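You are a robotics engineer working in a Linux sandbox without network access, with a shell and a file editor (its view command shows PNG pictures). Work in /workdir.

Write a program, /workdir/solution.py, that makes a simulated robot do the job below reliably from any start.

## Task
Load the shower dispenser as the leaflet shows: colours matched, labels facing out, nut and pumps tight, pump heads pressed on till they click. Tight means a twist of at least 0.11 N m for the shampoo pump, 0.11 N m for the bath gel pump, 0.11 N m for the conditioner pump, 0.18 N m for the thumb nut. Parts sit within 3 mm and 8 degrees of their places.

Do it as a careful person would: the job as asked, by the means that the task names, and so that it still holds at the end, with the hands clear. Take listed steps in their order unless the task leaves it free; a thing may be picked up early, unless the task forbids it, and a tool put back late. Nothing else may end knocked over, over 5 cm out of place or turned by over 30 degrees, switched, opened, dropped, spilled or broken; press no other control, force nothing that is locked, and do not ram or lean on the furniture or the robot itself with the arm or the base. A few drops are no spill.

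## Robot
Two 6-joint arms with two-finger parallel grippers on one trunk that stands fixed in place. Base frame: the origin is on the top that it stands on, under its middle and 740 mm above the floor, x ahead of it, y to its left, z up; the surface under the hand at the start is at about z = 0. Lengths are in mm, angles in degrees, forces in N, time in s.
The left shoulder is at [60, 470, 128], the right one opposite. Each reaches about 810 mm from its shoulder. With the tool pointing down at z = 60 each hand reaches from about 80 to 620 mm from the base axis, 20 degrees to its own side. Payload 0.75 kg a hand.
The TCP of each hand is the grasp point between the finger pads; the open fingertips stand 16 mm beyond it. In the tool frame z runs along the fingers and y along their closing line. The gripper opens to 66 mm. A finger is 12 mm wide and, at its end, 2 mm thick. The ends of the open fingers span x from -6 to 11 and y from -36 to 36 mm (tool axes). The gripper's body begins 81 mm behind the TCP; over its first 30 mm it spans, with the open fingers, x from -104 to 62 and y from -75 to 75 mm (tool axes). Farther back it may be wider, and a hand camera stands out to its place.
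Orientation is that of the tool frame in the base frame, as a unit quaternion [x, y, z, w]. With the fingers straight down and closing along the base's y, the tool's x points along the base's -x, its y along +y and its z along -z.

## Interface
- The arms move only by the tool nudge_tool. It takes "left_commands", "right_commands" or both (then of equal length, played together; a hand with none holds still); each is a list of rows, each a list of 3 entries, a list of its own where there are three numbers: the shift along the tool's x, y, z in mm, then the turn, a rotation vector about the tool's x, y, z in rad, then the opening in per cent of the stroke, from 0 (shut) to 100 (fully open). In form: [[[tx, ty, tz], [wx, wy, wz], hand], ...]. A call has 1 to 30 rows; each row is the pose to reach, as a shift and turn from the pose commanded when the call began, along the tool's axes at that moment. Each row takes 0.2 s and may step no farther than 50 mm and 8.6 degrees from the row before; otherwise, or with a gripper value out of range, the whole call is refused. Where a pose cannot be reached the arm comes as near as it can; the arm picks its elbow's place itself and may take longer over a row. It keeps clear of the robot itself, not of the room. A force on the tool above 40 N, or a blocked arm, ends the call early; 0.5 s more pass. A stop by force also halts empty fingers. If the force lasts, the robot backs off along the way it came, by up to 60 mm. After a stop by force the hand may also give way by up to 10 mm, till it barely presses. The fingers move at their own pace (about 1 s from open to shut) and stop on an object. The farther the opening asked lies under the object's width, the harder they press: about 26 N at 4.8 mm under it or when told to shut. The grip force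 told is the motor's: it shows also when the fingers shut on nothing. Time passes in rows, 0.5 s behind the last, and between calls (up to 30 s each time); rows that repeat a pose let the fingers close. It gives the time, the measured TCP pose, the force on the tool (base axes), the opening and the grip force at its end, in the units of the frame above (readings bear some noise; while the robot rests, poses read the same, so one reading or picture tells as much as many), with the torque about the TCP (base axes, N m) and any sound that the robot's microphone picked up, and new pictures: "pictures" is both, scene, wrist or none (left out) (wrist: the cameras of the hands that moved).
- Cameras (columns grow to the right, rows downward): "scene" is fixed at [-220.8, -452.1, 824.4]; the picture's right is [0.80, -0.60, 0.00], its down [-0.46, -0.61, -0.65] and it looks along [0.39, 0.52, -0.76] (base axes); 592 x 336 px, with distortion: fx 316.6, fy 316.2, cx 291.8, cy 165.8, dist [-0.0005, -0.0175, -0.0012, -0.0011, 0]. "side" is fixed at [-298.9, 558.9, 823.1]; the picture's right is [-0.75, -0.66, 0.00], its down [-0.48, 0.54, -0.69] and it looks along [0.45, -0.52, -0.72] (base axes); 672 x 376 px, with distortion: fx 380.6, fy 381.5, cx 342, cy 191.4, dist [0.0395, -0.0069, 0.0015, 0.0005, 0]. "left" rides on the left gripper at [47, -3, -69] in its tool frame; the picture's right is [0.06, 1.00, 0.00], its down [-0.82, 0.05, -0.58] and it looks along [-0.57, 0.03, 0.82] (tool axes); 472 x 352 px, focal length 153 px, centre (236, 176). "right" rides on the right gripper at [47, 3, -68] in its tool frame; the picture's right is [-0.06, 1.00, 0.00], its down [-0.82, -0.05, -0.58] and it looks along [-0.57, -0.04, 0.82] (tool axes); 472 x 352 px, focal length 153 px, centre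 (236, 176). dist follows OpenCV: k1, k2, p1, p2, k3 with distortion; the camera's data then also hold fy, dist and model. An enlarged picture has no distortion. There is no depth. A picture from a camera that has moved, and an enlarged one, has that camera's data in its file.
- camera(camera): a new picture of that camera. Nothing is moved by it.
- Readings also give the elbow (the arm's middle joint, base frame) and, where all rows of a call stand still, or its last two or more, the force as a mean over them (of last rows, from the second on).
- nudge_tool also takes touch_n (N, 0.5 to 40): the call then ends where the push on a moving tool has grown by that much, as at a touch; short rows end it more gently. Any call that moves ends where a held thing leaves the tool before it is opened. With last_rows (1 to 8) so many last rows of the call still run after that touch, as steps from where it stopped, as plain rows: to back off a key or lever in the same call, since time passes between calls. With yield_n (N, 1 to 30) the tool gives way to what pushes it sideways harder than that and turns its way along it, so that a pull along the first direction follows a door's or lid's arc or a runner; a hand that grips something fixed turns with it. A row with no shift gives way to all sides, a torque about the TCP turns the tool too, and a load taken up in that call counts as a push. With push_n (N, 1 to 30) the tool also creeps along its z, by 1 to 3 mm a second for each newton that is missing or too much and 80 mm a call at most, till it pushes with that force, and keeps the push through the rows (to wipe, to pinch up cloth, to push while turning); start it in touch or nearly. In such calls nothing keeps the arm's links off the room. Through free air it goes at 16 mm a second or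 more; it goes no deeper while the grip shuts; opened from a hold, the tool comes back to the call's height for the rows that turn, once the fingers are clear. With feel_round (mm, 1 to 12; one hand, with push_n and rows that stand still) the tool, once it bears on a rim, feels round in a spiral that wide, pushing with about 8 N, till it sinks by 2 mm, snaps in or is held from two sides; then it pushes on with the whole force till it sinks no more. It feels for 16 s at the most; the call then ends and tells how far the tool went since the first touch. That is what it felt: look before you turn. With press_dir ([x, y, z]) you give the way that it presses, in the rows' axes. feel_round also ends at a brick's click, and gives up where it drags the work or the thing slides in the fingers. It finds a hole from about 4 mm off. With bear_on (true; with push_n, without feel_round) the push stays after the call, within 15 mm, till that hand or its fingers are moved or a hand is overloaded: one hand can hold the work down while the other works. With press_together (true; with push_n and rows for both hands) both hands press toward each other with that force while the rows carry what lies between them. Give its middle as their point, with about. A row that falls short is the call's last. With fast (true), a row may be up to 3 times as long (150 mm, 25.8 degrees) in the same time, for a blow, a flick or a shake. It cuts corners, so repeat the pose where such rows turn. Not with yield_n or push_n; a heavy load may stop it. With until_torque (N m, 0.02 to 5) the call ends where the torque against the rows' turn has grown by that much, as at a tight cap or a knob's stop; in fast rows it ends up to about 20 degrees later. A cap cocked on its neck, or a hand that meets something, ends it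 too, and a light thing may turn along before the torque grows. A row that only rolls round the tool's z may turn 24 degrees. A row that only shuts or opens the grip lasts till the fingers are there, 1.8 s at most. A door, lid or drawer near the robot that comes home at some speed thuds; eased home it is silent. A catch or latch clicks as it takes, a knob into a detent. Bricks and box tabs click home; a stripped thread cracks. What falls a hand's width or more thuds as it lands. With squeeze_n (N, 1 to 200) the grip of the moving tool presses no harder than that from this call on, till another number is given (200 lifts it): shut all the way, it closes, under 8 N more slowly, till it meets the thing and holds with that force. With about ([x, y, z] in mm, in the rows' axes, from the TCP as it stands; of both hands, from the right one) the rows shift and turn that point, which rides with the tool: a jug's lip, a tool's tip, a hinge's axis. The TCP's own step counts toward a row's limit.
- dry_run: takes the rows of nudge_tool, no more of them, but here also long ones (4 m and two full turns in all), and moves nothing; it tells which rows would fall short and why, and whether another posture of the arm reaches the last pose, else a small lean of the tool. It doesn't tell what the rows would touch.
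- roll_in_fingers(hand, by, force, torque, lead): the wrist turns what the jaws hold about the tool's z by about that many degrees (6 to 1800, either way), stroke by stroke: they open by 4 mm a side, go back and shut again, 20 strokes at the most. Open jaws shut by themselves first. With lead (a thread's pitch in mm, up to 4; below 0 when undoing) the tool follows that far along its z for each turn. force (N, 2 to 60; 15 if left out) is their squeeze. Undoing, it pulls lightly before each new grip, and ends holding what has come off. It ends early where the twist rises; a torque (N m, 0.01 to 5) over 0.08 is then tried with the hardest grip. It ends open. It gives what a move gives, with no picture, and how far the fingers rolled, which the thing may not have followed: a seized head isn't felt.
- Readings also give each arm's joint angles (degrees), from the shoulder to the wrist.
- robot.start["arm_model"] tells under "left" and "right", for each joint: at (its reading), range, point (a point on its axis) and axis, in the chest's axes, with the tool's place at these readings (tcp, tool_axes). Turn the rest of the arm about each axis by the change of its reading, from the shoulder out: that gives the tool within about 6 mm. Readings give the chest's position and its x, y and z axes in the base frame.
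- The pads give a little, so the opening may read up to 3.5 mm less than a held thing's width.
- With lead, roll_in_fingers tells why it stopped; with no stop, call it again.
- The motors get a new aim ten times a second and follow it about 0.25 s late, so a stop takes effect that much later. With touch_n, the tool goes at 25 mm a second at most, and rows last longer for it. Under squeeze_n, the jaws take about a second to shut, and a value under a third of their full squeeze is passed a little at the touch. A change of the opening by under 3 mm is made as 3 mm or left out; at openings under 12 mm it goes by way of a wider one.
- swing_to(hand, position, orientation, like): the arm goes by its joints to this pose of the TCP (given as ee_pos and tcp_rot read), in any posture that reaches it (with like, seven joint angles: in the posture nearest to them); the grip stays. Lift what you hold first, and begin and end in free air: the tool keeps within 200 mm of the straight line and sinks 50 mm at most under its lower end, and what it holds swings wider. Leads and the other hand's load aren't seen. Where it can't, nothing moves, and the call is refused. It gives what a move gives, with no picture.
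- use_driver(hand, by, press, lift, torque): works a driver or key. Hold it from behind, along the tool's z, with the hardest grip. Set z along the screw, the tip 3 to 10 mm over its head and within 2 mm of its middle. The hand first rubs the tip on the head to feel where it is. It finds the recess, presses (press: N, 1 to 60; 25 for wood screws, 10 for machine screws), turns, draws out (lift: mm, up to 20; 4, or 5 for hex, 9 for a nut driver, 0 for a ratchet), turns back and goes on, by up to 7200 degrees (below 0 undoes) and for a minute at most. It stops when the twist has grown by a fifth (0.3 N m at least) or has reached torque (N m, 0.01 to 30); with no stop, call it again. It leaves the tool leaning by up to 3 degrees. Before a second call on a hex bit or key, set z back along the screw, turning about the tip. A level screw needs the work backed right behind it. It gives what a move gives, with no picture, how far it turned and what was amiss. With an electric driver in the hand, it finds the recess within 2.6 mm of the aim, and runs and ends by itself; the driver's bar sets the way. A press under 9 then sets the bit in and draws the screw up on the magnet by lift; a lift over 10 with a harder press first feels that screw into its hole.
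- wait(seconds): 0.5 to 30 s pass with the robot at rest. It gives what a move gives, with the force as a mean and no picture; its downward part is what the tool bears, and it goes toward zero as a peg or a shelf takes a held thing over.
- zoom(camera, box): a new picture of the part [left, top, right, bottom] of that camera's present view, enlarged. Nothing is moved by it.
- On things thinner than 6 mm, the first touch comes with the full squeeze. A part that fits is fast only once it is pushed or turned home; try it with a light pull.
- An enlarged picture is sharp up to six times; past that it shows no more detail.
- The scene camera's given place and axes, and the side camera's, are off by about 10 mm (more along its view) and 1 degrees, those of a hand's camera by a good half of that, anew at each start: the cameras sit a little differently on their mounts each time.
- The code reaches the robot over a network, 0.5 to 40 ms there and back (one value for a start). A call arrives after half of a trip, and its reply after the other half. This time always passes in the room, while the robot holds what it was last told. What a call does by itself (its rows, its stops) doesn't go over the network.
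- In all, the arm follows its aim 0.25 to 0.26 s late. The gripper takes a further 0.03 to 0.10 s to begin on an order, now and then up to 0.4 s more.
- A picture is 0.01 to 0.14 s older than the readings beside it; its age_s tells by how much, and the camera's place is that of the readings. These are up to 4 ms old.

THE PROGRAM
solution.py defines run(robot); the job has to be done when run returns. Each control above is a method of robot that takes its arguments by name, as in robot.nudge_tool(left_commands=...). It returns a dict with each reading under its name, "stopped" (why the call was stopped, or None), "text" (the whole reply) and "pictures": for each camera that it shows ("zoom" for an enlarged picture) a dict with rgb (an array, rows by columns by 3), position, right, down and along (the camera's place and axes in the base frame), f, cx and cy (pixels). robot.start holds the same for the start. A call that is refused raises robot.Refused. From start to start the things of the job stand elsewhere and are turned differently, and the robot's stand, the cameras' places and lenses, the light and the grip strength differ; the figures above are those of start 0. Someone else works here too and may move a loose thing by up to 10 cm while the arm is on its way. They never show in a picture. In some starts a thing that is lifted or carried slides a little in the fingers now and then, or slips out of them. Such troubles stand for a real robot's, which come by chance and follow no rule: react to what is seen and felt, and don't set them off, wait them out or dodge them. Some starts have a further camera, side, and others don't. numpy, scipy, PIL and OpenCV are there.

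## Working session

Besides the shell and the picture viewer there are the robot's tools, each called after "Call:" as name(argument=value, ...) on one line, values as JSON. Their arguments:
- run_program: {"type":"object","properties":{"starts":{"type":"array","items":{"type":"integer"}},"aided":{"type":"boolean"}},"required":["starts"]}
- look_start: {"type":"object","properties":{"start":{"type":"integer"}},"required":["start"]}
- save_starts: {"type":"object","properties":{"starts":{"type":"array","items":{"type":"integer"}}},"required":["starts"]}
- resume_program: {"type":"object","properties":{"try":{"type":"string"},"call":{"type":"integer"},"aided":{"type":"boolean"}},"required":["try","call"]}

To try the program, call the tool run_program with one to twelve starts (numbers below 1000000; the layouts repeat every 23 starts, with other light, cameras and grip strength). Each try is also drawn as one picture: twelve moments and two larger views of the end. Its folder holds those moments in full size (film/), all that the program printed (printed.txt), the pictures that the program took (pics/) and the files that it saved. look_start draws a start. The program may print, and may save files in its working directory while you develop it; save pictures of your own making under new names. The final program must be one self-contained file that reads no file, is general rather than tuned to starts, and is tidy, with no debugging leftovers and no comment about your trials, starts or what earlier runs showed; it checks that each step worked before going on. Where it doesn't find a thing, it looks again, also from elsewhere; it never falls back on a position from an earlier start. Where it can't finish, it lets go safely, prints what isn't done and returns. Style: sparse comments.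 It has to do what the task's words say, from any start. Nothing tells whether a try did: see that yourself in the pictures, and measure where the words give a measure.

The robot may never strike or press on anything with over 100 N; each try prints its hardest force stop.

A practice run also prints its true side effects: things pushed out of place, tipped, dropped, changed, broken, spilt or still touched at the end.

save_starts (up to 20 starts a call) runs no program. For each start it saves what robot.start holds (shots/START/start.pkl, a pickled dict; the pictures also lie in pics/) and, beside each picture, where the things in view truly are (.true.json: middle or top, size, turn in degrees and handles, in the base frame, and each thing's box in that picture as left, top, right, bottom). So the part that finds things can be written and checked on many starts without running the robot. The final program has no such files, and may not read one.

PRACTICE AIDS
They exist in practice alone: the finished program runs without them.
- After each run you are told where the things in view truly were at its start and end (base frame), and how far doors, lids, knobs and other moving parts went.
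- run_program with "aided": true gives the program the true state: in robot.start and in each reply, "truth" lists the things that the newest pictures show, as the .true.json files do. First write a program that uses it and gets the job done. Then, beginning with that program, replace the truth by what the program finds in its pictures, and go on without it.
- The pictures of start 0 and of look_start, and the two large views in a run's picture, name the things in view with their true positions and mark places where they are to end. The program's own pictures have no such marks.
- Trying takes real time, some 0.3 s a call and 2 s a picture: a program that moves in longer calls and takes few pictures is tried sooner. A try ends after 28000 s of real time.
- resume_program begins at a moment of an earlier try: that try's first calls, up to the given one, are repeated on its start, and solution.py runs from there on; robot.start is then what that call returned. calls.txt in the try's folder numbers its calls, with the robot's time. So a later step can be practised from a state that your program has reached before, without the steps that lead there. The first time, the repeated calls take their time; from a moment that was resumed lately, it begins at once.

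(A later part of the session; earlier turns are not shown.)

```bash
cd /workdir; cat src/job.py
```

```text
from cell import *


# ---------------------------------------------------------------- the job

def fitting(mouth, rest, stages, side, angle, pitch=None, grip=None, twist=None, slow=None):
    """Heights over the seat where a part meets its mate and where it comes to rest; stops over the mouth; the aim's tolerance."""
    return SimpleNamespace(**locals())


FITTINGS = {
    'bottle': fitting(26.8, 0, (30, 8, 3), 0.9, 1.0),
    'yoke': fitting(20.5, 0, (28, 8, 3), 0.55, 0.4),
    'nut': fitting(10.5, 5.9, (28, 10, 3), 0.7, 1.0, pitch=1, grip=21.0, twist=0.18, slow=0.1),
    'pump': fitting(15.6, 9.6, (120, 108, 24, 3), 0.7, 1.0, pitch=3, grip=20.5, twist=0.11, slow=2.2),
    'head': fitting(12.5, 4.5, (30, 10, 3), 0.55, 1.0),
}
MATES = {'pump': 'bottle', 'head': 'pump'}
SEARCH = (0, 0), (0, 0), (1.5, 0), (-1.5, 0), (3, 0), (0, 1.2), (0, -1.2)
AFFORDABLE, ENGAGED = 30, 100


def fallen(T):
    return lean(T) > 45


def lift(part, T):
    """How far a part at this pose must rise to be clear."""
    return RACK_TOP + 2 if part.sort == 'pump' and not fallen(T) else 40


class Job(Cell):
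    def mate(self, part):
        return self.parts.get((MATES.get(part.sort), part.tint))

    def seat(self, part):
        """Where the part belongs, in the base's frame."""
        if part.sort == 'bottle':
            return pose([0, self.pocket[part.tint], FLOOR])
        if part.sort == 'yoke':
            holes = np.array([(0, self.pocket[t]) for t in COLOURS] + [(STUD_X, 0)])
            pegs = np.array([apply(self.parts['bottle', t].fitted, [0, 0, NECK])[:2] for t in COLOURS] + [(STUD_X, 0)])
            A = np.vstack([[[1, 0, -y], [0, 1, x]] for x, y in holes])
            x, y, turn = np.linalg.lstsq(A, (pegs - holes).ravel(), rcond=None)[0]
            return pose([x, y, FLOOR + SHOULDER], rz(turn))
        if part.sort == 'nut':
            return pose([STUD_X, 0, FLOOR + SHOULDER + 5])
        top = NECK if part.sort == 'pump' else STEM.points[:, 2].max()
        return pose(apply(self.mate(part).fitted, [0, 0, top - FITTINGS[part.sort].mouth]))

    def dispenser(self, *but):
        """The base and what is fitted on it."""
        return [self.base] + [t for p in self.things(*but) if getattr(p, 'fitted', None) is not None for t in p.pieces()]

    # ------------------------------------------------------------ planning

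    def stance(self, arm, part, T, rise, opening):
        """The cost of having the hand at this pose: nearness to obstacles, to the arm's foot and to the ends of its reach."""
        slack, P = min(arm.slack(T), arm.slack(shifted(T, rise * UP))), hand_points(round(opening))
        foot, sole = SHUNNED.distance(apply(T, P)).min(), apply(T, P)[:, 2].min() + 6 * (part.sort == 'yoke')
        if slack < 0.5 or foot < -10 or sole < -1:
            return np.inf
        gaps = np.minimum(self.room(arm, T, P, part), self.room(arm, shifted(T, 30 * UP), P, part))
        room = min(gaps[:-1].min(), *(STAND.distance(apply(T, P) + z * UP).min() for z in (70, 120, 170)))
        return ((max(0, 14 - room) / 5) ** 2 + 20 * max(0, 1.5 - min(room, sole)) + max(0, 5 - sole) + max(0, -gaps[-1]) / 12
                + max(0, 15 - foot) / 3 + 4 / (1 + slack) + (arm.ik(T)[5] / 1.6) ** 2)

    def plan(self, part, start, goals, rise, grasps, ceiling=AFFORDABLE):
        """The cheapest way from a pose of a part to one of the goals, given as (cost, pose): its arm, grasp and goal."""
        costs = {}

        def key(arm, T):
            return arm.name, (T.round(2) + 0.0).tobytes()

        def stance(arm, T, rise, limit):
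            slant = ((180 - lean(T)) / 20) ** 2
            if slant < min(limit, 11) and key(arm, T) not in costs:
                costs[key(arm, T)] = slant + self.stance(arm, part, T, rise, grasp.opening - 6)
            return costs.get(key(arm, T), np.inf)

        lowest = apply(start, part.shape.points)[:, 2].min()
        start = shifted(start, -lowest * UP) if lowest < 5 else start
        while True:
            best = SimpleNamespace(cost=ceiling, arm=None)
            for grasp, arm in itertools.product(grasps, self.arms):
                T = start @ grasp.skew @ grasp.T
                cost = grasp.cost + stance(arm, T, lift(part, start), best.cost - grasp.cost)
                if cost < best.cost:
                    cost += sum(3 for a, old in part.tried if a is arm and norm(gap(old, T) / np.repeat([20, 0.3], 3)) < 1)
                for extra, goal in goals if cost < best.cost else ():
                    total = cost + extra + stance(arm, goal @ grasp.T, rise, best.cost - cost - extra)
                    if total < best.cost:
                        best = SimpleNamespace(cost=total, arm=arm, grasp=grasp, goal=goal, ends=(T, goal @ grasp.T))
            if best.arm is None:
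                return None
            barred = next((T for T in best.ends if not best.arm.reaches(T)), None)
            if barred is None:
                return best
            costs[key(best.arm, barred)] = np.inf

    def plan_to_seat(self, part, start, ceiling=AFFORDABLE):
        fitting, seat = FITTINGS[part.sort], self.calib.base @ self.seat(part)
        goals = [(0, seat @ pose(R=rz(rad(a)))) for a in part.kind.turns]
        return self.plan(part, start, goals, fitting.mouth + fitting.stages[0], part.kind.grasps, ceiling)

    def free_spots(self, part, rests):
        """Places on the table for a part that rests in one of these ways, as (cost, pose); roomy ones near it and the base are cheapest."""
        radius = max(norm(apply(rest, part.shape.points)[:, :2], axis=1).max() for rest in rests) + 20
        around = np.vstack([ring(radius * k, 3) for k in (0.1, 0.55, 1)])
        spots = []
        for p in itertools.product(range(20, 301, 40), range(-320, 321, 40), [0]):
            room = min(self.gaps(around + p, part).min(), STAND.distance(around + p, 80).min() - 40)
            if room > 8:
                spots.append((max(0, 40 - room) / 8 + (norm(p - part.T[:3, 3]) + norm(p - self.calib.base[:3, 3])) / 300, p))
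        spots.sort()
        return [(cost + abs(yaw), pose(p, rz(heading(self.calib.base) + yaw)) @ rest)
                for cost, p in spots[:4] + spots[4:28:4] for yaw in rad(range(-135, 181, 45)) for rest in rests]

    def relay(self, part):
        """Set a part down on a free spot from which it can go to its seat; False if there is none."""
        goals = [] if part.sort == 'pump' else self.free_spots(part, [pose()])
        for _ in range(12):
            way = self.plan(part, part.T, goals, 40, [*part.kind.grasps, *part.kind.spare, *part.kind.steep * part.askew])
            if way is None:
                break
            if self.plan_to_seat(part, way.goal, AFFORDABLE / 2):
                self.take(way.arm, part, way.grasp)
                self.set_down(way.arm, way.goal)
                return True
            goals = [g for g in goals if g[1] is not way.goal]
        return False

    def lay_down(self, part):
        """Put a fallen part on its side on a free spot, as a step towards standing it up."""
        P, sides = part.shape.points, [rx(np.pi / 2) @ rz(a) for a in rad([0, 180, -90])]
        goals = self.free_spots(part, [pose([0, (P[:, 2].min() + P[:, 2].max()) / 2, -(P @ R[2]).min()], R) for R in sides])
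        way = self.plan(part, part.T, goals, 40, part.kind.steep, 3 * AFFORDABLE)
        if way:
            self.take(way.arm, part, way.grasp)
            self.set_down(way.arm, way.goal)
            part.lose()
            self.locate(part)
        return way is not None

    # ------------------------------------------------------------ picking up

    def inspect(self, part):
        """Look at a loose part from above."""
        arm, yoke = self.nearest(part.T[:3, 3]), part.sort == 'yoke'
        top = apply(part.T, [0, 0, part.shape.points[:, 2].max()])
        self.visit(arm, top, (260 if yoke else 190) * UP)
        self.look(arm, part, 6, rough=True)
        pic = self.look(arm, part, 2.5)
        if yoke:
            spots = np.stack(np.meshgrid(*(c + np.arange(-100, 100, 3.0) for c in part.T[:2, 3]), 14.0), -1).reshape(-1, 3)
            wood = in_view(pic, spots, self.things()) & (pic.sample(pic.mask('wood'), pic.project(spots)[None])[0] > 0.6)
            self.rest = [Patch(spots[wood, :2], 14)]
        if part.sort == 'bottle' and not fallen(part.T):
            self.find_label(arm, part)

    def label_signs(self, part, pics):
        """For each face of a bottle: its pose, how much paler its middle is than its ends, and how well it was seen."""
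        spots = np.array([[(-21, y, z) for y in (-12, -4, 4, 12) for z in zs] for zs in ((44, 58, 88), (30, 34, 97))]).reshape(-1, 3)
        faces, signs, seen = [part.T @ pose(R=rz(k * np.pi / 2)) for k in range(4)], np.zeros(4), np.zeros(4)
        for (k, T), pic in itertools.product(enumerate(faces), pics):
            P = apply(T, spots)
            way = pic.eye - P.mean(0)
            weight = -T[:3, 0] @ way / norm(way) ** 2 * 300
            free = in_view(pic, P, self.things(part)).reshape(2, -1)
            if weight > 0.2 and free.mean(1).min() > 0.6:
                pale = np.log(pic.rgb[..., 1] + 4) - 0.6 * pic.mask(part.tint)
                label, band = np.average(pic.sample(pale, pic.project(P)[None]).reshape(2, -1), 1, free)
                signs[k], seen[k] = signs[k] + weight * (label - band), seen[k] + weight
        self.note(part, signs / (seen + 0.1), seen)
        return faces, signs / (seen + 0.1), seen

    def find_label(self, arm, part):
        """Turn the bottle's frame to the face with the label."""
        pics, visits = part.shots + [arm.snap()], np.zeros(4)
        for _ in range(5):
            faces, signs, seen = self.label_signs(part, pics)
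            if np.sort(signs)[-1] > 0.25 + max(0, np.sort(signs)[-2]):
                part.T = faces[signs.argmax()]
                return
            k = np.argmin(seen + visits - [0.1 * T[:3, 0] @ self.calib.base[:3, 0] for T in faces])
            visits[k] += 2
            self.visit(arm, apply(part.T, [0, 0, 70]), 190 * UP - 130 * faces[k][:3, 0])
            self.look(arm, part, 2)
            pics.append(arm.snap(part.corners()))
        raise Lost(f'the label of the {part.name} is not to be seen')

    def take(self, arm, part, grasp):
        """Come down round the part, shut the fingers and lift it clear."""
        width, pad, yoke, approach = grasp.width, grasp.pad * UP, part.sort == 'yoke', grasp.skew @ grasp.T
        part.tried.append((arm, part.T @ approach))
        self.go(arm, arm.above(part.T @ approach, 40), opening=grasp.opening)
        for rise in (40 if part.sort == 'bottle' else 28), 6:
            self.look(arm, part, 2.5)
            goal = arm.above(part.T @ approach, rise)
            arm.must(arm.move(goal, 15))
            arm.settle(goal, side=1.5, height=2.5, angle=2, tries=3)
        self.look(arm, part, 1.5)
        goal = part.T @ approach
        if yoke:
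            arm.settle(shifted(goal, 6 * UP), side=0.8, height=2)
            arm.set_opening(width + 6)
            goal = goal @ pose([0, 0, min(0, apply(goal, hand_points(round(width + 6)))[:, 2].min() - part.corners()[:, 2].min() + 1)])
        arm.must(arm.move(goal, 6))
        arm.settle(goal, pad, side=0.7, height=0.8, tries=5)
        arm.set_opening(0)
        if abs(arm.opening - width + 1.5) > 4:
            raise Lost(f'the fingers missed the {part.name}')
        hold = inv(arm.T) @ part.T
        centring = gap(inv(grasp.T), hold) * [0, 1, 0, 1, 0, len(part.kind.turns) == 1]
        arm.held, arm.grasp, arm.hold = part, grasp, motion(-centring, pad) @ hold
        arm.hold[1, 3] -= apply(arm.hold @ grasp.T, pad)[1]
        arm.must(arm.move(arm.above(arm.T, lift(part, part.T)), 15))
        self.look_in_hand(arm, [arm.snap(part.focus(arm.T @ arm.hold), 14)])

    def look_in_hand(self, arm, pics, others=()):
        """Measure how the held part sits in the fingers."""
        part, tool = arm.held, pics[0].tool
        axes = np.kron(np.eye(2), tool[:3, :3])
        pieces, pivot = part.pieces(tool @ arm.hold), apply(tool, [0, 0, arm.grasp.pad])
        near, wide = (axes @ np.diag(np.square([x, 1, z, *rad(turns)])) @ axes.T for x, z, turns in ((1, 1, (0.5, 1, 0.6)), (3, 6, (2, 7, 4))))
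        found = refit(pieces, pics, near, wide, pivot, [pics[0].fingers, *others])
        if found.share < 0.45 or arm.opening < arm.grasp.width - 6:
            raise Lost(f'the {part.name} has slipped')
        arm.hold = inv(tool) @ found.move @ tool @ arm.hold

    # ------------------------------------------------------------ putting in place

    def home(self, arm):
        """Look at the held part and the dispenser together; gives the tool's pose with the part on its seat."""
        part, mate, group = arm.held, self.mate(arm.held), self.dispenser()
        mouth = apply(self.calib.base @ self.seat(part), FITTINGS[part.sort].mouth * UP)
        held = Thing(part.shape, arm.T @ arm.hold)
        pics = [arm.snap(np.vstack([t.corners() for t in group])), arm.snap(part.focus(held.T))]
        if part.sort != 'yoke':
            pics.append(arm.snap(mouth + ring(26, 0, n=8)))
        self.look_in_hand(arm, pics[1:] if part.sort != 'yoke' else pics, [mate.at(arm.drift @ mate.T)] if part.sort == 'pump' else [])
        held.T = pics[0].tool @ arm.hold
        cov = 3 * self.calib.doubt(pics[0], mouth, base=True) + spread(1, 1.5, 0.4, 0.3)
        found = refit([t.at(arm.drift @ t.T) for t in group], pics[::2], cov, cov + spread(3, 3, 0.7, 0.5), mouth, [pics[0].fingers, held])
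        if found.share < 0.45:
            raise Trouble(f'the place for the {part.name} is not to be made out')
        arm.drift = found.move @ arm.drift
        if mate:
            T, others = arm.drift @ mate.T, [t.at(arm.drift @ t.T) for t in self.dispenser(mate)]
            found = fit(mate.pieces(T), pics[2:], spread(0.4, 0.02, 0.02, 0.5), mouth, [pics[0].fingers, held] + others)
            if found.share > 0.6 and found.count > 100:
                mate.fitted = inv(arm.drift @ self.calib.base) @ found.move @ T
        return arm.drift @ self.calib.base @ self.seat(part) @ arm.turn @ inv(arm.hold)

    def line_up(self, arm, stages, aside):
        """Bring the held part to just above its mouth; gives the tool's pose with the part on its seat."""
        fitting, home = FITTINGS[arm.held.sort], shifted(self.home(arm), aside)
        for stage in stages:
            rise, slack = (fitting.mouth + stage) * UP, 1 if stage == stages[-1] else 1.5
            for _ in range(4):
                tip = arm.hold[:3, 3]
                if abs(arm.miss(shifted(home, rise), tip)[2]) > 3:
                    arm.must(arm.move(shifted(home, rise), 12))
                arm.settle(shifted(home, rise), tip, 0.8 * slack * fitting.side, 1.2 * slack ** 2, slack * fitting.angle)
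                home = shifted(self.home(arm), aside)
                miss = arm.miss(shifted(home, rise), tip)
                if norm(miss[:2]) < slack * fitting.side and deg(norm(miss[3:])) < 1.5 * slack * fitting.angle:
                    break
        return home

    def slide_in(self, arm, home):
        """Lower the held part through its mouth till it rests; False if it catches on the way."""
        fitting = FITTINGS[arm.held.sort]
        for rise in np.linspace(fitting.mouth, fitting.rest - 1.5, 3 + int((fitting.mouth - fitting.rest) / 9))[1:]:
            arm.must(arm.move(shifted(home, rise * UP), 4))
            height = -arm.miss(home, arm.hold[:3, 3])[2]
            self.note(arm.held, rise, height)
            if height > max(rise + 4.5, fitting.rest + min(6, 0.6 * (fitting.mouth - fitting.rest))):
                return False
        return True

    def bring(self, part):
        """Fetch a part and lower it onto its mate; gives the arm and the tool's pose with the part on its seat."""
        self.locate(part)
        for _ in range(4):
            self.inspect(part)
            way = self.plan_to_seat(part, part.T)
            if way or not (self.relay(part) or fallen(part.T) and self.lay_down(part)):
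                break
        way, fitting = way or self.plan_to_seat(part, part.T, 3 * AFFORDABLE), FITTINGS[part.sort]
        if way is None:
            raise Trouble(f'no hand can bring the {part.name} to its place')
        arm, arm.turn = way.arm, inv(self.calib.base @ self.seat(part)) @ way.goal
        self.take(arm, part, way.grasp)
        self.go(arm, shifted(self.calib.base @ self.seat(part) @ arm.turn @ inv(arm.hold), (fitting.mouth + fitting.stages[0]) * UP))
        arm.drift, arm.heard, stages = pose(), '', fitting.stages[1:]
        for farther, left in SEARCH:
            home = self.line_up(arm, stages, rz(heading(arm.T)) @ [-farther, left, 0])
            if self.slide_in(arm, home):
                return arm, home
            arm.must(arm.move(shifted(home, (fitting.mouth + 8) * UP), 6))
            stages = stages[-1:]
        raise Trouble(f'the {part.name} does not go in')

    def let_go(self, arm, rise=45):
        part = arm.held
        arm.rest_at(arm.T)
        arm.set_opening(arm.grasp.width + 8)
        part.T, part.shots, arm.held = arm.T @ arm.hold, [], None
        arm.must(arm.move(shifted(arm.T, rise * UP), 15))

    def set_down(self, arm, T):
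        """Put the held part at this pose on the table, or hang it in the rack."""
        part = arm.held
        self.go(arm, shifted(T @ inv(arm.hold), lift(part, T) * UP))
        with contextlib.suppress(Lost):
            self.look_in_hand(arm, [arm.snap(part.focus(arm.T @ arm.hold), 14)])
        for rise in lift(part, T), 5:
            goal = shifted(T @ inv(arm.hold), rise * UP)
            if arm.move(goal, 12):
                arm.settle(goal, arm.hold[:3, 3], 1.0, 2.0, 1.5, 4)
        if not arm.lost:
            arm.move(shifted(goal, -7 * UP), 3)
        self.let_go(arm)
        part.T = T

    # ------------------------------------------------------------ checking

    def view(self, arm, part):
        """A close picture of a part on the dispenser, with its camera placed by the rest of the dispenser."""
        group, pivot = self.dispenser(part), apply(part.T, part.kind.shape.points.mean(0))
        pics = [arm.snap(np.vstack([t.corners() for t in group])), arm.snap(part.focus(), 10)]
        cov = 3 * self.calib.doubt(pics[0], pivot, base=True) + spread(0.7, 1, 0.3, 0.2)
        found = refit(group, pics, cov, cov + spread(3, 3, 0.7, 0.5), pivot, [pics[0].fingers, part])
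        arm.drift = found.move if found.share > 0.45 else pose()
        pics[1].T, pics[1].fingers.T = inv(arm.drift) @ pics[1].T, inv(arm.drift) @ pics[1].fingers.T
        return pics[1]

    def measure(self, arm, part, rise):
        """Look at a part on the dispenser from above and from the front; gives its pose in the base's frame."""
        part.fitted = shifted(self.seat(part), rise * UP)
        others, turn = self.dispenser(part), 0.1 if len(part.kind.turns) > 1 else 2
        part.shots = [self.view(arm, part)]
        self.visit(arm, apply(part.T, [0, 0, part.kind.shape.points[:, 2].mean()]), self.calib.base[:3, :3] @ [-105, 0, 150])
        part.shots.append(self.view(arm, part))
        found = refit(part.pieces(), part.shots, spread(1, 2, 1, turn), spread(3, 6, 5, 3 * turn), None, others)
        self.note(part, found.share, *np.split(gap(inv(self.calib.base) @ found.move @ part.T, self.seat(part)) * [1, 1, 1, 57, 57, 57], 2))
        if found.share < 0.45:
            raise (Trouble if part.turned > ENGAGED else Lost)(f'the {part.name} is not to be seen on the dispenser')
        return inv(self.calib.base) @ found.move @ part.T

    def check(self, arm, part, rise=0.0, play=2.2):
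        """Note a part as fitted if it is so high over its seat."""
        T = self.measure(arm, part, rise)
        miss = gap(T, part.fitted)
        if part.turned < ENGAGED and (norm(miss[:2]) > 5 or abs(miss[2]) > play or deg(norm(miss[3:])) > 6):
            part.fitted, part.T = None, self.calib.base @ T
            raise Trouble(f'the {part.name} is not on its seat')
        if part.sort == 'bottle':
            _, signs, seen = self.label_signs(part, part.shots)
            if seen[0] and signs[0] < 0.05:
                part.fitted = None
                raise Trouble(f'the label of the {part.name} does not face out')
        part.fitted = upright(T, part.fitted[2, 3])

    # ------------------------------------------------------------ screwing and pressing

    def height(self, part):
        """How far over its seat a threaded part stands, by the count of its turns."""
        thread = FITTINGS[part.sort]
        return max(0, thread.rest - thread.pitch * part.turned / 360) if thread.pitch else 0

    def screw_grip(self, arm, part, frame=pose()):
        p = apply(frame @ self.calib.base @ upright(part.fitted, self.seat(part)[2, 3]), (FITTINGS[part.sort].grip + self.height(part)) * UP)
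        return pose(p, frame[:3, :3] @ down(arm.bearing(p)))

    def regrip(self, arm, part, angle):
        """Open, wind the wrist to the angle and take the part afresh."""
        grip = self.screw_grip(arm, part, arm.drift)
        arm.set_opening(part.kind.width + 12)
        arm.reset_aim()
        arm.must(arm.rest_at(grip) and arm.roll(angle))
        arm.set_opening(0)
        if abs(arm.opening - part.kind.width + 1) > 3:
            raise Trouble(f'the fingers missed the {part.name}')
        return grip

    def bear(self, arm, limit, twist):
        """Turn on little by little, up to the limit; True once the wrist bears the twist."""
        for angle in np.arange(arm.rolled + 5, min(limit, 170), 5):
            arm.must(arm.roll(angle))
            self.note(arm.held, angle)
            if arm.twist > twist:
                return True
        return False

    def draw_up(self, arm, part):
        """Turn a part that is near its seat; True if it comes tight.

        A thread can bind short of the seat, and runs on when eased and borne on from another side. So it must
        stall from three sides, and gets its last twist at the farthest of the stalls."""
        firm, q, farthest, stalls = max(0.21, FITTINGS[part.sort].twist + 0.06), arm.q, -np.inf, 0
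        for k in range(12):
            arm.must(arm.push(q, rz(2.1 * k) @ [0, -8, -1]))
            if not self.bear(arm, 158, firm):
                break
            stalls, farthest = 1 if arm.rolled > farthest + 12 else stalls + 1, max(farthest, arm.rolled)
            self.note(part, k, arm.rolled)
            if stalls > 2 and arm.rolled > farthest - 3:
                if self.bear(arm, arm.rolled + 18, firm + 0.1) or arm.twist > 0.9 * firm:
                    return True
            else:
                arm.must(arm.roll(max(-168, arm.rolled - 7)))
        return False

    def stroke(self, arm, part):
        """Take the part afresh and turn it as far as the wrist goes; True if it comes tight."""
        thread, grip, start = FITTINGS[part.sort], self.regrip(arm, part, -135), arm.rolled
        brisk, tight = min(160, start + 360 * (self.height(part) - thread.slow) / thread.pitch), False
        if brisk > start + 20 and not part.stiff:
            arm.rest_at(shifted(grip, -(2 + thread.pitch / 2) * UP))
            part.stiff = not arm.roll(brisk, 20, until_torque=0.13)
        if arm.rolled < 140 and not arm.lost:
            tight = self.draw_up(arm, part)
        part.turned += max(0, arm.rolled - start)
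        self.note(part, tight, part.turned)
        if not arm.lost:
            arm.rest_at(self.screw_grip(arm, part, arm.drift))
        return tight

    def screw(self, part):
        """Turn a part that sits on its thread; gives the arm, and whether the part came tight."""
        thread = FITTINGS[part.sort]
        arm = min(self.arms, key=lambda a: self.stance(a, part, self.screw_grip(a, part), 45, part.kind.width + 10) - 0.2 * (a is self.active))
        for rise in 45, 12:
            self.go(arm, shifted(self.screw_grip(arm, part), rise * UP), opening=part.kind.width + 10)
            self.view(arm, part)
        grip, part.stiff = self.screw_grip(arm, part, arm.drift), False
        arm.settle(shifted(grip, 12 * UP), side=1, height=2, tries=4)
        arm.must(arm.move(grip, 6))
        arm.settle(grip, side=0.6, angle=1)
        tight = any(self.stroke(arm, part) for _ in range(int(1.25 * thread.rest / thread.pitch) + 4))
        arm.set_opening(part.kind.width + 12)
        arm.must(arm.move(shifted(arm.T, 45 * UP), 15))
        return arm, tight

    def tighten(self, part):
        """Screw a part down and see that it is."""
        thread, seat = FITTINGS[part.sort], self.seat(part)
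        for allowed in 1.2, 1.6, 2.0:
            arm, tight = self.screw(part)
            T = self.measure(arm, part, self.height(part) if tight else thread.rest)
            height = T[2, 3] - seat[2, 3]
            part.turned, part.fitted = 360 * max(0, thread.rest - height) / thread.pitch, upright(T, seat[2, 3])
            if height > thread.rest - 1:
                part.fitted, part.T, part.turned = None, self.calib.base @ T, 0.0
                raise Trouble(f'the {part.name} does not take its thread')
            if tight and height < allowed:
                return
        raise Trouble(f'the {part.name} is not tight')

    def press(self, arm, home):
        """Push the held head down, harder and harder, till it clicks."""
        q, tip = arm.ik(shifted(home, UP)), arm.hold[:3, 3]
        for force in range(3, 28, 3):
            clicked = 'snap' in arm.heard
            arm.send([arm.lean_on(q, -force * UP, tip)] * 2)
            self.note(arm.held, force, -arm.miss(home, tip)[2])
            if clicked:
                break
        return 'snap' in arm.heard

    # ------------------------------------------------------------ the steps

    def load(self, part):
        arm, clicked = self.active, True
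        if part.fitted is None:
            arm, home = self.bring(part)
            clicked = part.sort != 'head' or self.press(arm, home)
            self.let_go(arm, 70 if part.sort in ('bottle', 'yoke') else 45)
        self.check(arm, part, self.height(part), 2.2 if clicked else 1.0)
        if FITTINGS[part.sort].pitch:
            self.tighten(part)

    def recover(self, part, trouble):
        """Get the hand free after a mishap."""
        arm = self.active
        if arm and arm.held:
            arm.set_opening(0)
            if arm.opening > 3:
                arm.move(shifted(arm.T, 40 * UP), 15)
                return self.set_down(arm, part.T)
            part.T, arm.held = arm.T @ arm.hold, None
            part.lose()
        if isinstance(trouble, Lost):
            part.lose()
        if arm:
            arm.set_opening(max(arm.opening, part.kind.width + 12))
            arm.move(arm.raised(arm.T, arm.T[2, 3] + 45), 15)

    def do(self, part):
        trouble = None
        for _ in range(8):
            try:
                if trouble:
                    self.recover(part, trouble)
                return self.load(part)
            except Trouble as new:
                print(f'{new}; trying again')
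                trouble = new
        raise Trouble(f'the {part.name} could not be fitted')

    def steps(self):
        """The parts in the leaflet's order; of a kind, the one that goes farthest first."""
        order = []
        for sort in FITTINGS:
            parts = [p for p in self.parts.values() if p.sort == sort]
            arm = self.nearest(np.mean([p.T[:3, 3] for p in parts if p.T is not None] or [np.zeros(3)], 0))
            order += sorted(parts, key=lambda p: -norm(apply(self.calib.base, [0, self.pocket.get(p.tint, 0), 0]) - arm.shoulder))
        return order

    def note(self, *a):
        pass

    def withdraw(self):
        """Put down what is still held and take the hand clear."""
        arm = self.active
        for step in lambda: arm.held and self.recover(arm.held, None), lambda: self.park(arm):
            try:
                arm and step()
            except (Trouble, self.robot.Refused) as trouble:
                print(trouble)


def run(robot):
    job = Job(robot)
    left = list(job.parts.values())
    try:
        job.survey()
        left = job.steps()
        while left:
            job.do(left[0])
            left.pop(0)
    except (Trouble, robot.Refused) as trouble:
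        print(trouble)
    job.withdraw()
    print('Not done: ' + ', '.join(part.name for part in left) if left else 'The dispenser is loaded.')
```

```bash
cd /workdir; cat src/cell.py
```

```text
from find import *


# ---------------------------------------------------------------- the work place

UP, ROUND = np.array([0, 0, 1.0]), list(range(0, 360, 15))
TILTS, STEEP, OVER = (0, -10, 10, -20, 20, -27, 27, -33, 33), (-40, 40, -50, 50, -60, 60), (-115, 115, -130, 130, -140, 140)
ROLLS = (0, 0), (0, 12), (0, -12)
LOOKOUTS = (150, 70, 0), (60, 180, 70), (80, 300, 0), (280, 330, 0), (250, 160, -70)


def grasps(points, width, pad, yaws, tilts=TILTS, skews=((0, 0),)):
    """Tool poses on a part; the pads meet it at one of the points, pad mm beyond the TCP.

    With a skew (mm, degrees) the hand is rolled and comes off-centre, and the fingers draw the part in as they shut."""
    return [SimpleNamespace(T=pose(p, down(rad(yaw), (0, rad(tilt))) @ rx(rad(roll))) @ pose([-2.4, 0, -pad]), width=width, pad=pad,
                            skew=pose(rz(rad(yaw)) @ [0, aside, 0]), opening=min(STROKE, width + 16 + 2 * abs(aside)),
                            cost=(abs(aside) + abs(roll)) / 6 + max(0, pad - 10) / 2)
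            for p, yaw, tilt, (aside, roll) in itertools.product(points, yaws, tilts, skews)]


def both_ways(*yaws):
    return [yaw + flip for yaw in yaws for flip in (0, 180)]


def kind(shape, grasps, spare=(), steep=(), level=0.0, white=None, turns=(0,)):
    """spare: grasps that only serve to move it on the table; steep: to stand it up again; turns: the turns that make no difference."""
    solids = shape.solids + (white.solids if white else [])
    whole, outside, width = Shape(solids, holes=shape.holes), skin(solids, 10), grasps[0].width
    return SimpleNamespace(**locals())


KINDS = {
    'bottle': kind(BOTTLE, grasps([(0, 0, 88)], 42, 8, (90, 270)), grasps([(0, 0, 88)], 42, 8, (0, 180)),
                   grasps([(0, 0, 72)], 42, 6, ROUND[::6], STEEP)),
    'yoke': kind(YOKE, grasps([(0, y, 2) for y in (-31, 31)], 40, 14, (90, 270), TILTS[:5]), level=8),
    'nut': kind(NUT, grasps([(0, 0, 10)], 26.4, 8, ROUND, TILTS[:5]), turns=ROUND,
                steep=grasps([(0, 0, 10)], 26.4, 11, ROUND, STEEP) + grasps([(0, 0, 8)], 26.4, 12, ROUND[::6], OVER)),
    'pump': kind(COLLAR, grasps([(0, 0, 10.5)], 31, 9, ROUND, TILTS + STEEP[1::2]), level=RACK_TOP, white=STEM, turns=ROUND,
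                 steep=grasps([(0, 0, 9)], 31, 8, both_ways(0), (-85, 85, -60, 60, -110, 110))),
    'head': kind(HEAD, grasps([(0, 0, 17)], 25.2, 7, both_ways(0, -15, 15, -30, 30)), [
        *grasps([(0, 0, 17)], 25.2, 10, both_ways(-30, 30, -42, 42), TILTS[:7], ((0, 0), (8, 0), (-8, 0), (8, 12), (-8, -12), (15, 10), (-15, -10))),
        *(g for pad in (8, 12) for g in grasps([(-10.8, 0, 16.5)], 46.8, pad, both_ways(90, 78, 102), TILTS, ROLLS))], [
        *(g for z, tilts in ((16.5, STEEP), (13, OVER)) for g in grasps([(0, 0, z)], 25.2, 12, both_ways(0, -30, 30), tilts)),
        *(g for z, tilts in ((16.5, STEEP), (13, OVER)) for g in grasps([(-10.8, 0, z)], 46.8, 13, both_ways(90, 78, 102), tilts))]),
}


class Part(Thing):
    def __init__(self, sort, tint):
        self.sort, self.kind, self.fitted, self.shots, self.last, self.turned, self.tried = sort, KINDS[sort], None, [], None, 0.0, []
        super().__init__(self.kind.whole, None, tint)
        self.name = f"{COLOURS.get(tint, '')} {sort}".strip()

    @property
    def askew(self):
        """Whether it may be slanted or at another height than its usual one."""
        return self.sort == 'yoke' or bool(lean(self.T) > 4 or abs(self.T[2, 3] - self.kind.level) > 6)

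    def lose(self):
        self.last, self.T, self.fitted = self.last if self.T is None else self.T[:3, 3] * [1, 1, 0], None, None

    def focus(self, T=None):
        """The points that a close picture should take in."""
        P = self.shape.points
        return apply(self.T if T is None else T, P[P[:, 2] >= 0])

    def pieces(self, T=None):
        T = self.T if T is None else T
        return [Thing(self.kind.shape, T, self.tint)] + ([Thing(self.kind.white, T)] if self.kind.white else [])


class Patch:
    """A low obstacle, known by the spots of the table that it covers."""

    def __init__(self, spots, height):
        self.spots, self.height = np.vstack([spots, [1e4, 1e4]]), height

    def distance(self, P):
        return np.maximum(cKDTree(self.spots).query(P[:, :2])[0] - 1, P[:, 2] - self.height).min()


class Lost(Trouble):
    """A part is not where it was thought to be."""


class Cell:
    """What stands where, and moving and looking among it."""

    def __init__(self, robot):
        self.robot, self.arms = robot, [Arm(robot, 'left'), Arm(robot, 'right')]
        self.calib = Calibration(self.arms)
        self.parts = {(sort, tint): Part(sort, tint) for sort, tints in (
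            ('bottle', COLOURS), ('pump', COLOURS), ('yoke', ['black']), ('head', COLOURS), ('nut', ['brass'])) for tint in tints}
        self.fixed, self.rest, self.active, self.shots = [Thing(STAND, pose())], [], None, []

    @property
    def base(self):
        return Thing(BASE, self.calib.base)

    def things(self, *but):
        """All that is known to stand about, except for the given parts."""
        for p in self.parts.values():
            if p.fitted is not None:
                p.T = self.calib.base @ p.fitted
        held = [a.held for a in self.arms]
        return self.fixed + [self.base] + [p for p in self.parts.values() if p.T is not None and p not in but and p not in held]

    def nearest(self, p):
        return min(self.arms, key=lambda arm: norm(arm.shoulder - p))

    def gaps(self, P, *but):
        """Distance of the points from each obstacle; the last is the space behind the base, where the leaflet stands."""
        return np.array([t.distance(P) for t in self.things(*but) + self.rest + [Thing(BEHIND, self.calib.base)]])

    def room(self, arm, T, P, *but):
        """The same for points that ride with the tool at this pose; the forearm counts against the robot's stand."""
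        gaps, joints = self.gaps(apply(T, P), *but), arm.chain(arm.ik(T))[2]
        gaps[0] = min(gaps[0], STAND.distance(np.linspace(joints[2], joints[3], 12), 70).min() - 38)
        return gaps

    def use(self, arm):
        """One arm works at a time; the other is parked."""
        if self.active not in (None, arm):
            self.park(self.active)
        self.active = arm
        arm.reset_aim()

    def route(self, arm, goal, opening):
        """Postures that lead over everything that is in the way; None if there are none."""
        P = hand_points(round(max(arm.opening, opening or 0)))
        if arm.held:
            P = np.vstack([P, apply(arm.hold, arm.held.kind.outside)])
        need = np.minimum(np.minimum(self.room(arm, arm.T, P), self.room(arm, goal, P)) - 3, 14)
        far = norm((goal - arm.T)[:2, 3]) > 50
        lowest = NECK + 12 - min(apply(T, P)[:, 2].min() - T[2, 3] for T in (arm.T, goal)) if far else 0
        least, best = 7, None
        for detour, z in itertools.product((False, True), [lowest] + [z for z in range(90, 361, 30) if z > lowest]):
            stops = [arm.T, arm.raised(arm.T, z), arm.raised(goal, z), goal]
            if detour:
                stops.insert(2, arm.unpolar(np.r_[rad(-55) * arm.side, 330, (arm.polar(stops[1]) + arm.polar(stops[2]))[2:] / 2]))
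            path = [q for A, B in zip(stops, stops[1:]) if norm(A - B) > 1e-6 for q in arm.arc(B, A)]
            short = 0
            for T in (arm.fk(a + (b - a) * u) for a, b in zip([arm.q] + path, path) for u in (0.5, 1)):
                short = max(short, (need - self.room(arm, T, P)).max(), np.inf if arm.slack(T) < -3 else 0)
                if short >= least:
                    break
            if short < least and path and "robot's body" in arm.rehearse(path):
                short += 5
            if short < least:
                least, best = short - 1, path
            if least < 1:
                break
        return best

    def go(self, arm, *goals, opening=None):
        """Move to the first of the goals that there is a free way to."""
        self.use(arm)
        for path in (self.route(arm, goal, opening) for goal in goals):
            if path:
                arm.must(arm.follow(path, grip=opening and 100 * opening / STROKE))
                arm.confirm_aim()
            if path is not None:
                return
        raise Trouble('there is no free way')

    def park(self, arm):
        self.active = None
        self.go(arm, pose([290, 450 * arm.side, 320], down(0)))
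        self.active = None

    def visit(self, arm, target, offset):
        """Bring the hand's camera near target + offset, with the target in its free view."""
        options = []
        for pull, yaw, tilt in itertools.product(range(0, 300, 25), rad(np.arange(-150, 151, 30)), rad([-30, -15, 0, 15])):
            eye = target + offset + rz(arm.bearing(target)) @ [-pull, 0, 0]
            R = down(arm.bearing(eye) + yaw, (0, tilt))
            x, y, z = R.T @ (target - eye)
            cost = (np.arctan2(-x, z) - 0.12) ** 2 / 0.03 + np.arctan2(y, z) ** 2 / 0.2 + (yaw / 2) ** 2 + (tilt / 0.5) ** 2 + pull / 25
            options.append((cost, pose(eye - R @ arm.mount[:3, 3], R)))
        free = (T for _, T in sorted(options, key=lambda o: o[0])
                if arm.slack(T) > 2 and self.room(arm, T, hand_points(STROKE))[:-1].min() > 15)
        self.go(arm, *itertools.islice(free, 12), opening=STROKE)

    def tour(self, arm):
        """Go round the lookouts and give a picture from each."""
        for x, y, yaw in LOOKOUTS:
            p = np.array([x, y * arm.side, 320])
            self.go(arm, pose(p, down(arm.bearing(p) + rad(yaw) * arm.side)), opening=STROKE)
            yield arm.snap()

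    def calibrate(self, arm):
        shots, close, seen = [], [], False
        for pic in self.tour(arm):
            shots.append(pic)
            arm.table = table_colour([p.rgb for p in shots])
            if len(shots) in (1, 4):
                self.calib.see_fingers(arm.snap(np.array([apply(arm.T, [2, y, 8]) for y in (-42, 42)]), 14))
            seen = self.see_base(arm, close) or seen if seen else self.calib.find_base(arm.place_picture(pic))
        if not seen:
            raise Trouble('the base is not to be seen')
        for offset in (-110, 0, 265), (0, 0, 275), (70, 0, 275):
            self.visit(arm, apply(self.calib.base, [15, 0, 25]), self.calib.base[:3, :3] @ offset)
            shots.append(arm.snap())
            self.see_base(arm, close)
        for pic in shots + close:
            pic.table, pic.masks = arm.table, {}
        self.shots += shots
        return close

    def see_base(self, arm, kept=None):
        pic = arm.snap(self.base.corners(), 8)
        good = self.calib.see_base(pic, [t for t in self.things() if t.shape is not BASE])
        if good and kept is not None:
            kept.append(pic)
        return good

    def survey(self):
        for arm in self.arms:
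            arm.reset_aim()
            arm.must(arm.follow(arm.arc(arm.raised(arm.T, 300))))
            arm.must(arm.follow(arm.arc(pose([290, 450 * arm.side, 320], down(0)))))
        self.read_tags([pic for arm in self.arms for pic in self.calibrate(arm)])
        for pic in self.shots:
            pic.arm.place_picture(pic)
        for part in self.parts.values():
            self.spot(part, self.shots)
        pumps = np.array([p.T[:3, 3] for p in self.parts.values() if p.sort == 'pump' and p.T is not None])
        if len(pumps) > 1:
            along = np.linalg.svd(pumps - pumps.mean(0))[2][0]
            self.fixed.append(Thing(RACK, pose([*pumps.mean(0)[:2], 0], rz(np.arctan2(along[0], -along[1]))), 'wood'))

    def read_tags(self, pics):
        """Which pocket has which colour on its tag."""
        spots = np.array([[(-28, y + dy, z) for dy in (-15, -8, 0, 8, 15) for z in (17, 28)] for y in (PITCH, 0, -PITCH)])
        hues = np.zeros((3, 2))
        for pic in pics:
            pic.arm.place_picture(pic)
            P, eye = apply(self.calib.base, spots), apply(inv(self.calib.base), pic.eye)
            if in_view(pic, P.reshape(-1, 3)).all():
                hue = np.median(pic.sample(np.dstack(pic.chroma()[:2]), pic.project(P)), 1)
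                hues += (hue - hue.mean(0)) * max(0, (-28 - eye[0]) / norm(eye)) ** 2
        usual = {'green': (-0.27, 0.15), 'orange': (0.42, 0.15), 'pink': (0.49, -0.05)}
        order = max(itertools.permutations(COLOURS), key=lambda tints: (hues * [usual[t] for t in tints]).sum())
        if not hues.any():
            raise Trouble('the colour tags are not to be seen')
        self.pocket = dict(zip(order, (PITCH, 0, -PITCH)))

    def on_table(self, T):
        """Rules out what is seen in the leaflet or far off."""
        x, y, _ = apply(inv(self.calib.base), T[:3, 3])
        return -330 < x < 230 and abs(y) < 560

    def spot(self, part, pics):
        """Find a part that stands as usual."""
        T, score = detect(part.pieces()[0], pose([0, 0, part.kind.level]), pics, self.things(part), self.on_table)
        part.T, part.shots = T if score > 0.18 else None, list(pics)
        return part.T is not None

    def surroundings(self, part):
        """What may hide a part, and what may show its colour."""
        others = self.things(part)
        return others, [t for t in others if t.tint == part.tint] + [Thing(BEHIND, self.calib.base @ pose([70, 0, 0]))]

    def close_ups(self, part, middle):
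        """Pictures of a place from two or three free sides and from above."""
        arm, others, pics = self.nearest(middle), self.things(part), []
        box = middle + np.vstack([np.eye(3), -np.eye(3)]) * (22 + min(60, np.ptp(part.shape.points, axis=0).max() / 2))
        offsets = [rz(arm.bearing(middle) + a) @ [-120, 0, 165] for a in rad([65, -65, 180, 0, 120, -120])]
        offsets.sort(key=lambda offset: any(t.hides(middle + offset, middle[None] + offset / 8, 5)[0] for t in others))
        for offset in *offsets[:2], 200 * UP:
            with contextlib.suppress(Trouble):
                self.visit(arm, middle, offset)
                pics.append(arm.snap(box))
        return pics

    def make_out(self, part, middle, pics):
        """Fit a part, however it lies, to close pictures of a patch of its colour; True if it is there."""
        thing, around = Thing(part.kind.shape, None, part.tint), self.surroundings(part)
        reach, round_ = 20 + np.ptp(thing.shape.points, axis=0).max() / 2, len(part.kind.turns) > 1
        middle = next(patches(thing, pics, lattice(middle - reach, middle + reach, reach / 15), *around), None)
        if middle is None:
            return False
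        others, best = [t for t in around[0] if norm(t.T[:2, 3] - middle[:2]) < 220], 0.6
        for T in postures(thing, pics, middle, rad([0] if round_ else ROUND), *around):
            for slant in 7, 3, 1:
                move, share = fit_apart(part.pieces(T), pics, spread(2, 2, slant, slant), middle, others)
                T = move @ T
                if share < 0.45:
                    break
            self.note(part, share, lean(T), T[:3, 3], apply(T, part.shape.points)[:, 2].min())
            if share > best and apply(T, part.shape.points)[:, 2].min() > -6:
                part.T, part.shots, best = T, pics, share
        if part.T is not None and not part.askew:
            part.T = upright(part.T, part.T[2, 3])
        elif part.T is not None and round_:
            part.T = pose(part.T[:3, 3], rz(np.arctan2(part.T[1, 2], part.T[0, 2])) @ ry(rad(lean(part.T))))
        return part.T is not None

    def searches(self, part):
        """More and more pictures to find a part in: first round where it was last, then from everywhere."""
        pics, arms = [], self.arms
        if part.last is not None:
            arms = sorted(arms, key=lambda arm: norm(arm.shoulder - part.last))
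            for offset in (0, 0, 340), (-70, 130, 310), (-70, -130, 310):
                with contextlib.suppress(Trouble):
                    self.visit(arms[0], part.last, rz(arms[0].bearing(part.last)) @ offset)
                    pics.append(arms[0].snap())
            yield pics
        for arm in arms:
            pics += self.tour(arm)
            yield pics

    def locate(self, part):
        """Search for a part that is missing."""
        if part.T is not None:
            return
        grid, seen = lattice((-140, -580, 4), (440, 580, 200), 7.0), []
        for pics in self.searches(part):
            if part.sort == 'yoke' and self.spot(part, pics):
                return
            for middle in itertools.islice(patches(Thing(part.kind.shape, None, part.tint), pics, grid, *self.surroundings(part)), 3):
                if all(norm(middle - p) > 15 for p in seen) and self.make_out(part, middle, self.close_ups(part, middle)):
                    return
                seen.append(middle)
        raise Trouble(f'the {part.name} is not to be found')

    def look(self, arm, part, off, rough=False):
        """Measure a part afresh, given how far off it may be."""
        pivot = apply(part.T, part.kind.shape.points.mean(0))
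        pic = arm.snap(part.focus(), 10 if rough else 5)
        others = [pic.fingers] + [t for t in self.things(part) if norm(t.T[:2, 3] - pivot[:2]) < 220]
        cov = spread(off, *((off, off) if part.askew else (0.5, 0.2)), 8 if rough else 2) + self.calib.doubt(pic, pivot)
        found = fit(part.pieces(), [pic], cov, pivot, others, True) if rough else refit(part.pieces(), [pic], cov / 4, cov, pivot, others)
        T = found.move @ part.T
        if found.share < 0.5 or (contrast(part.pieces(T)[0], pic, others[1:]) or 0) < 0.15:
            raise Lost(f'the {part.name} is not where it was')
        part.T = T
        return pic
```

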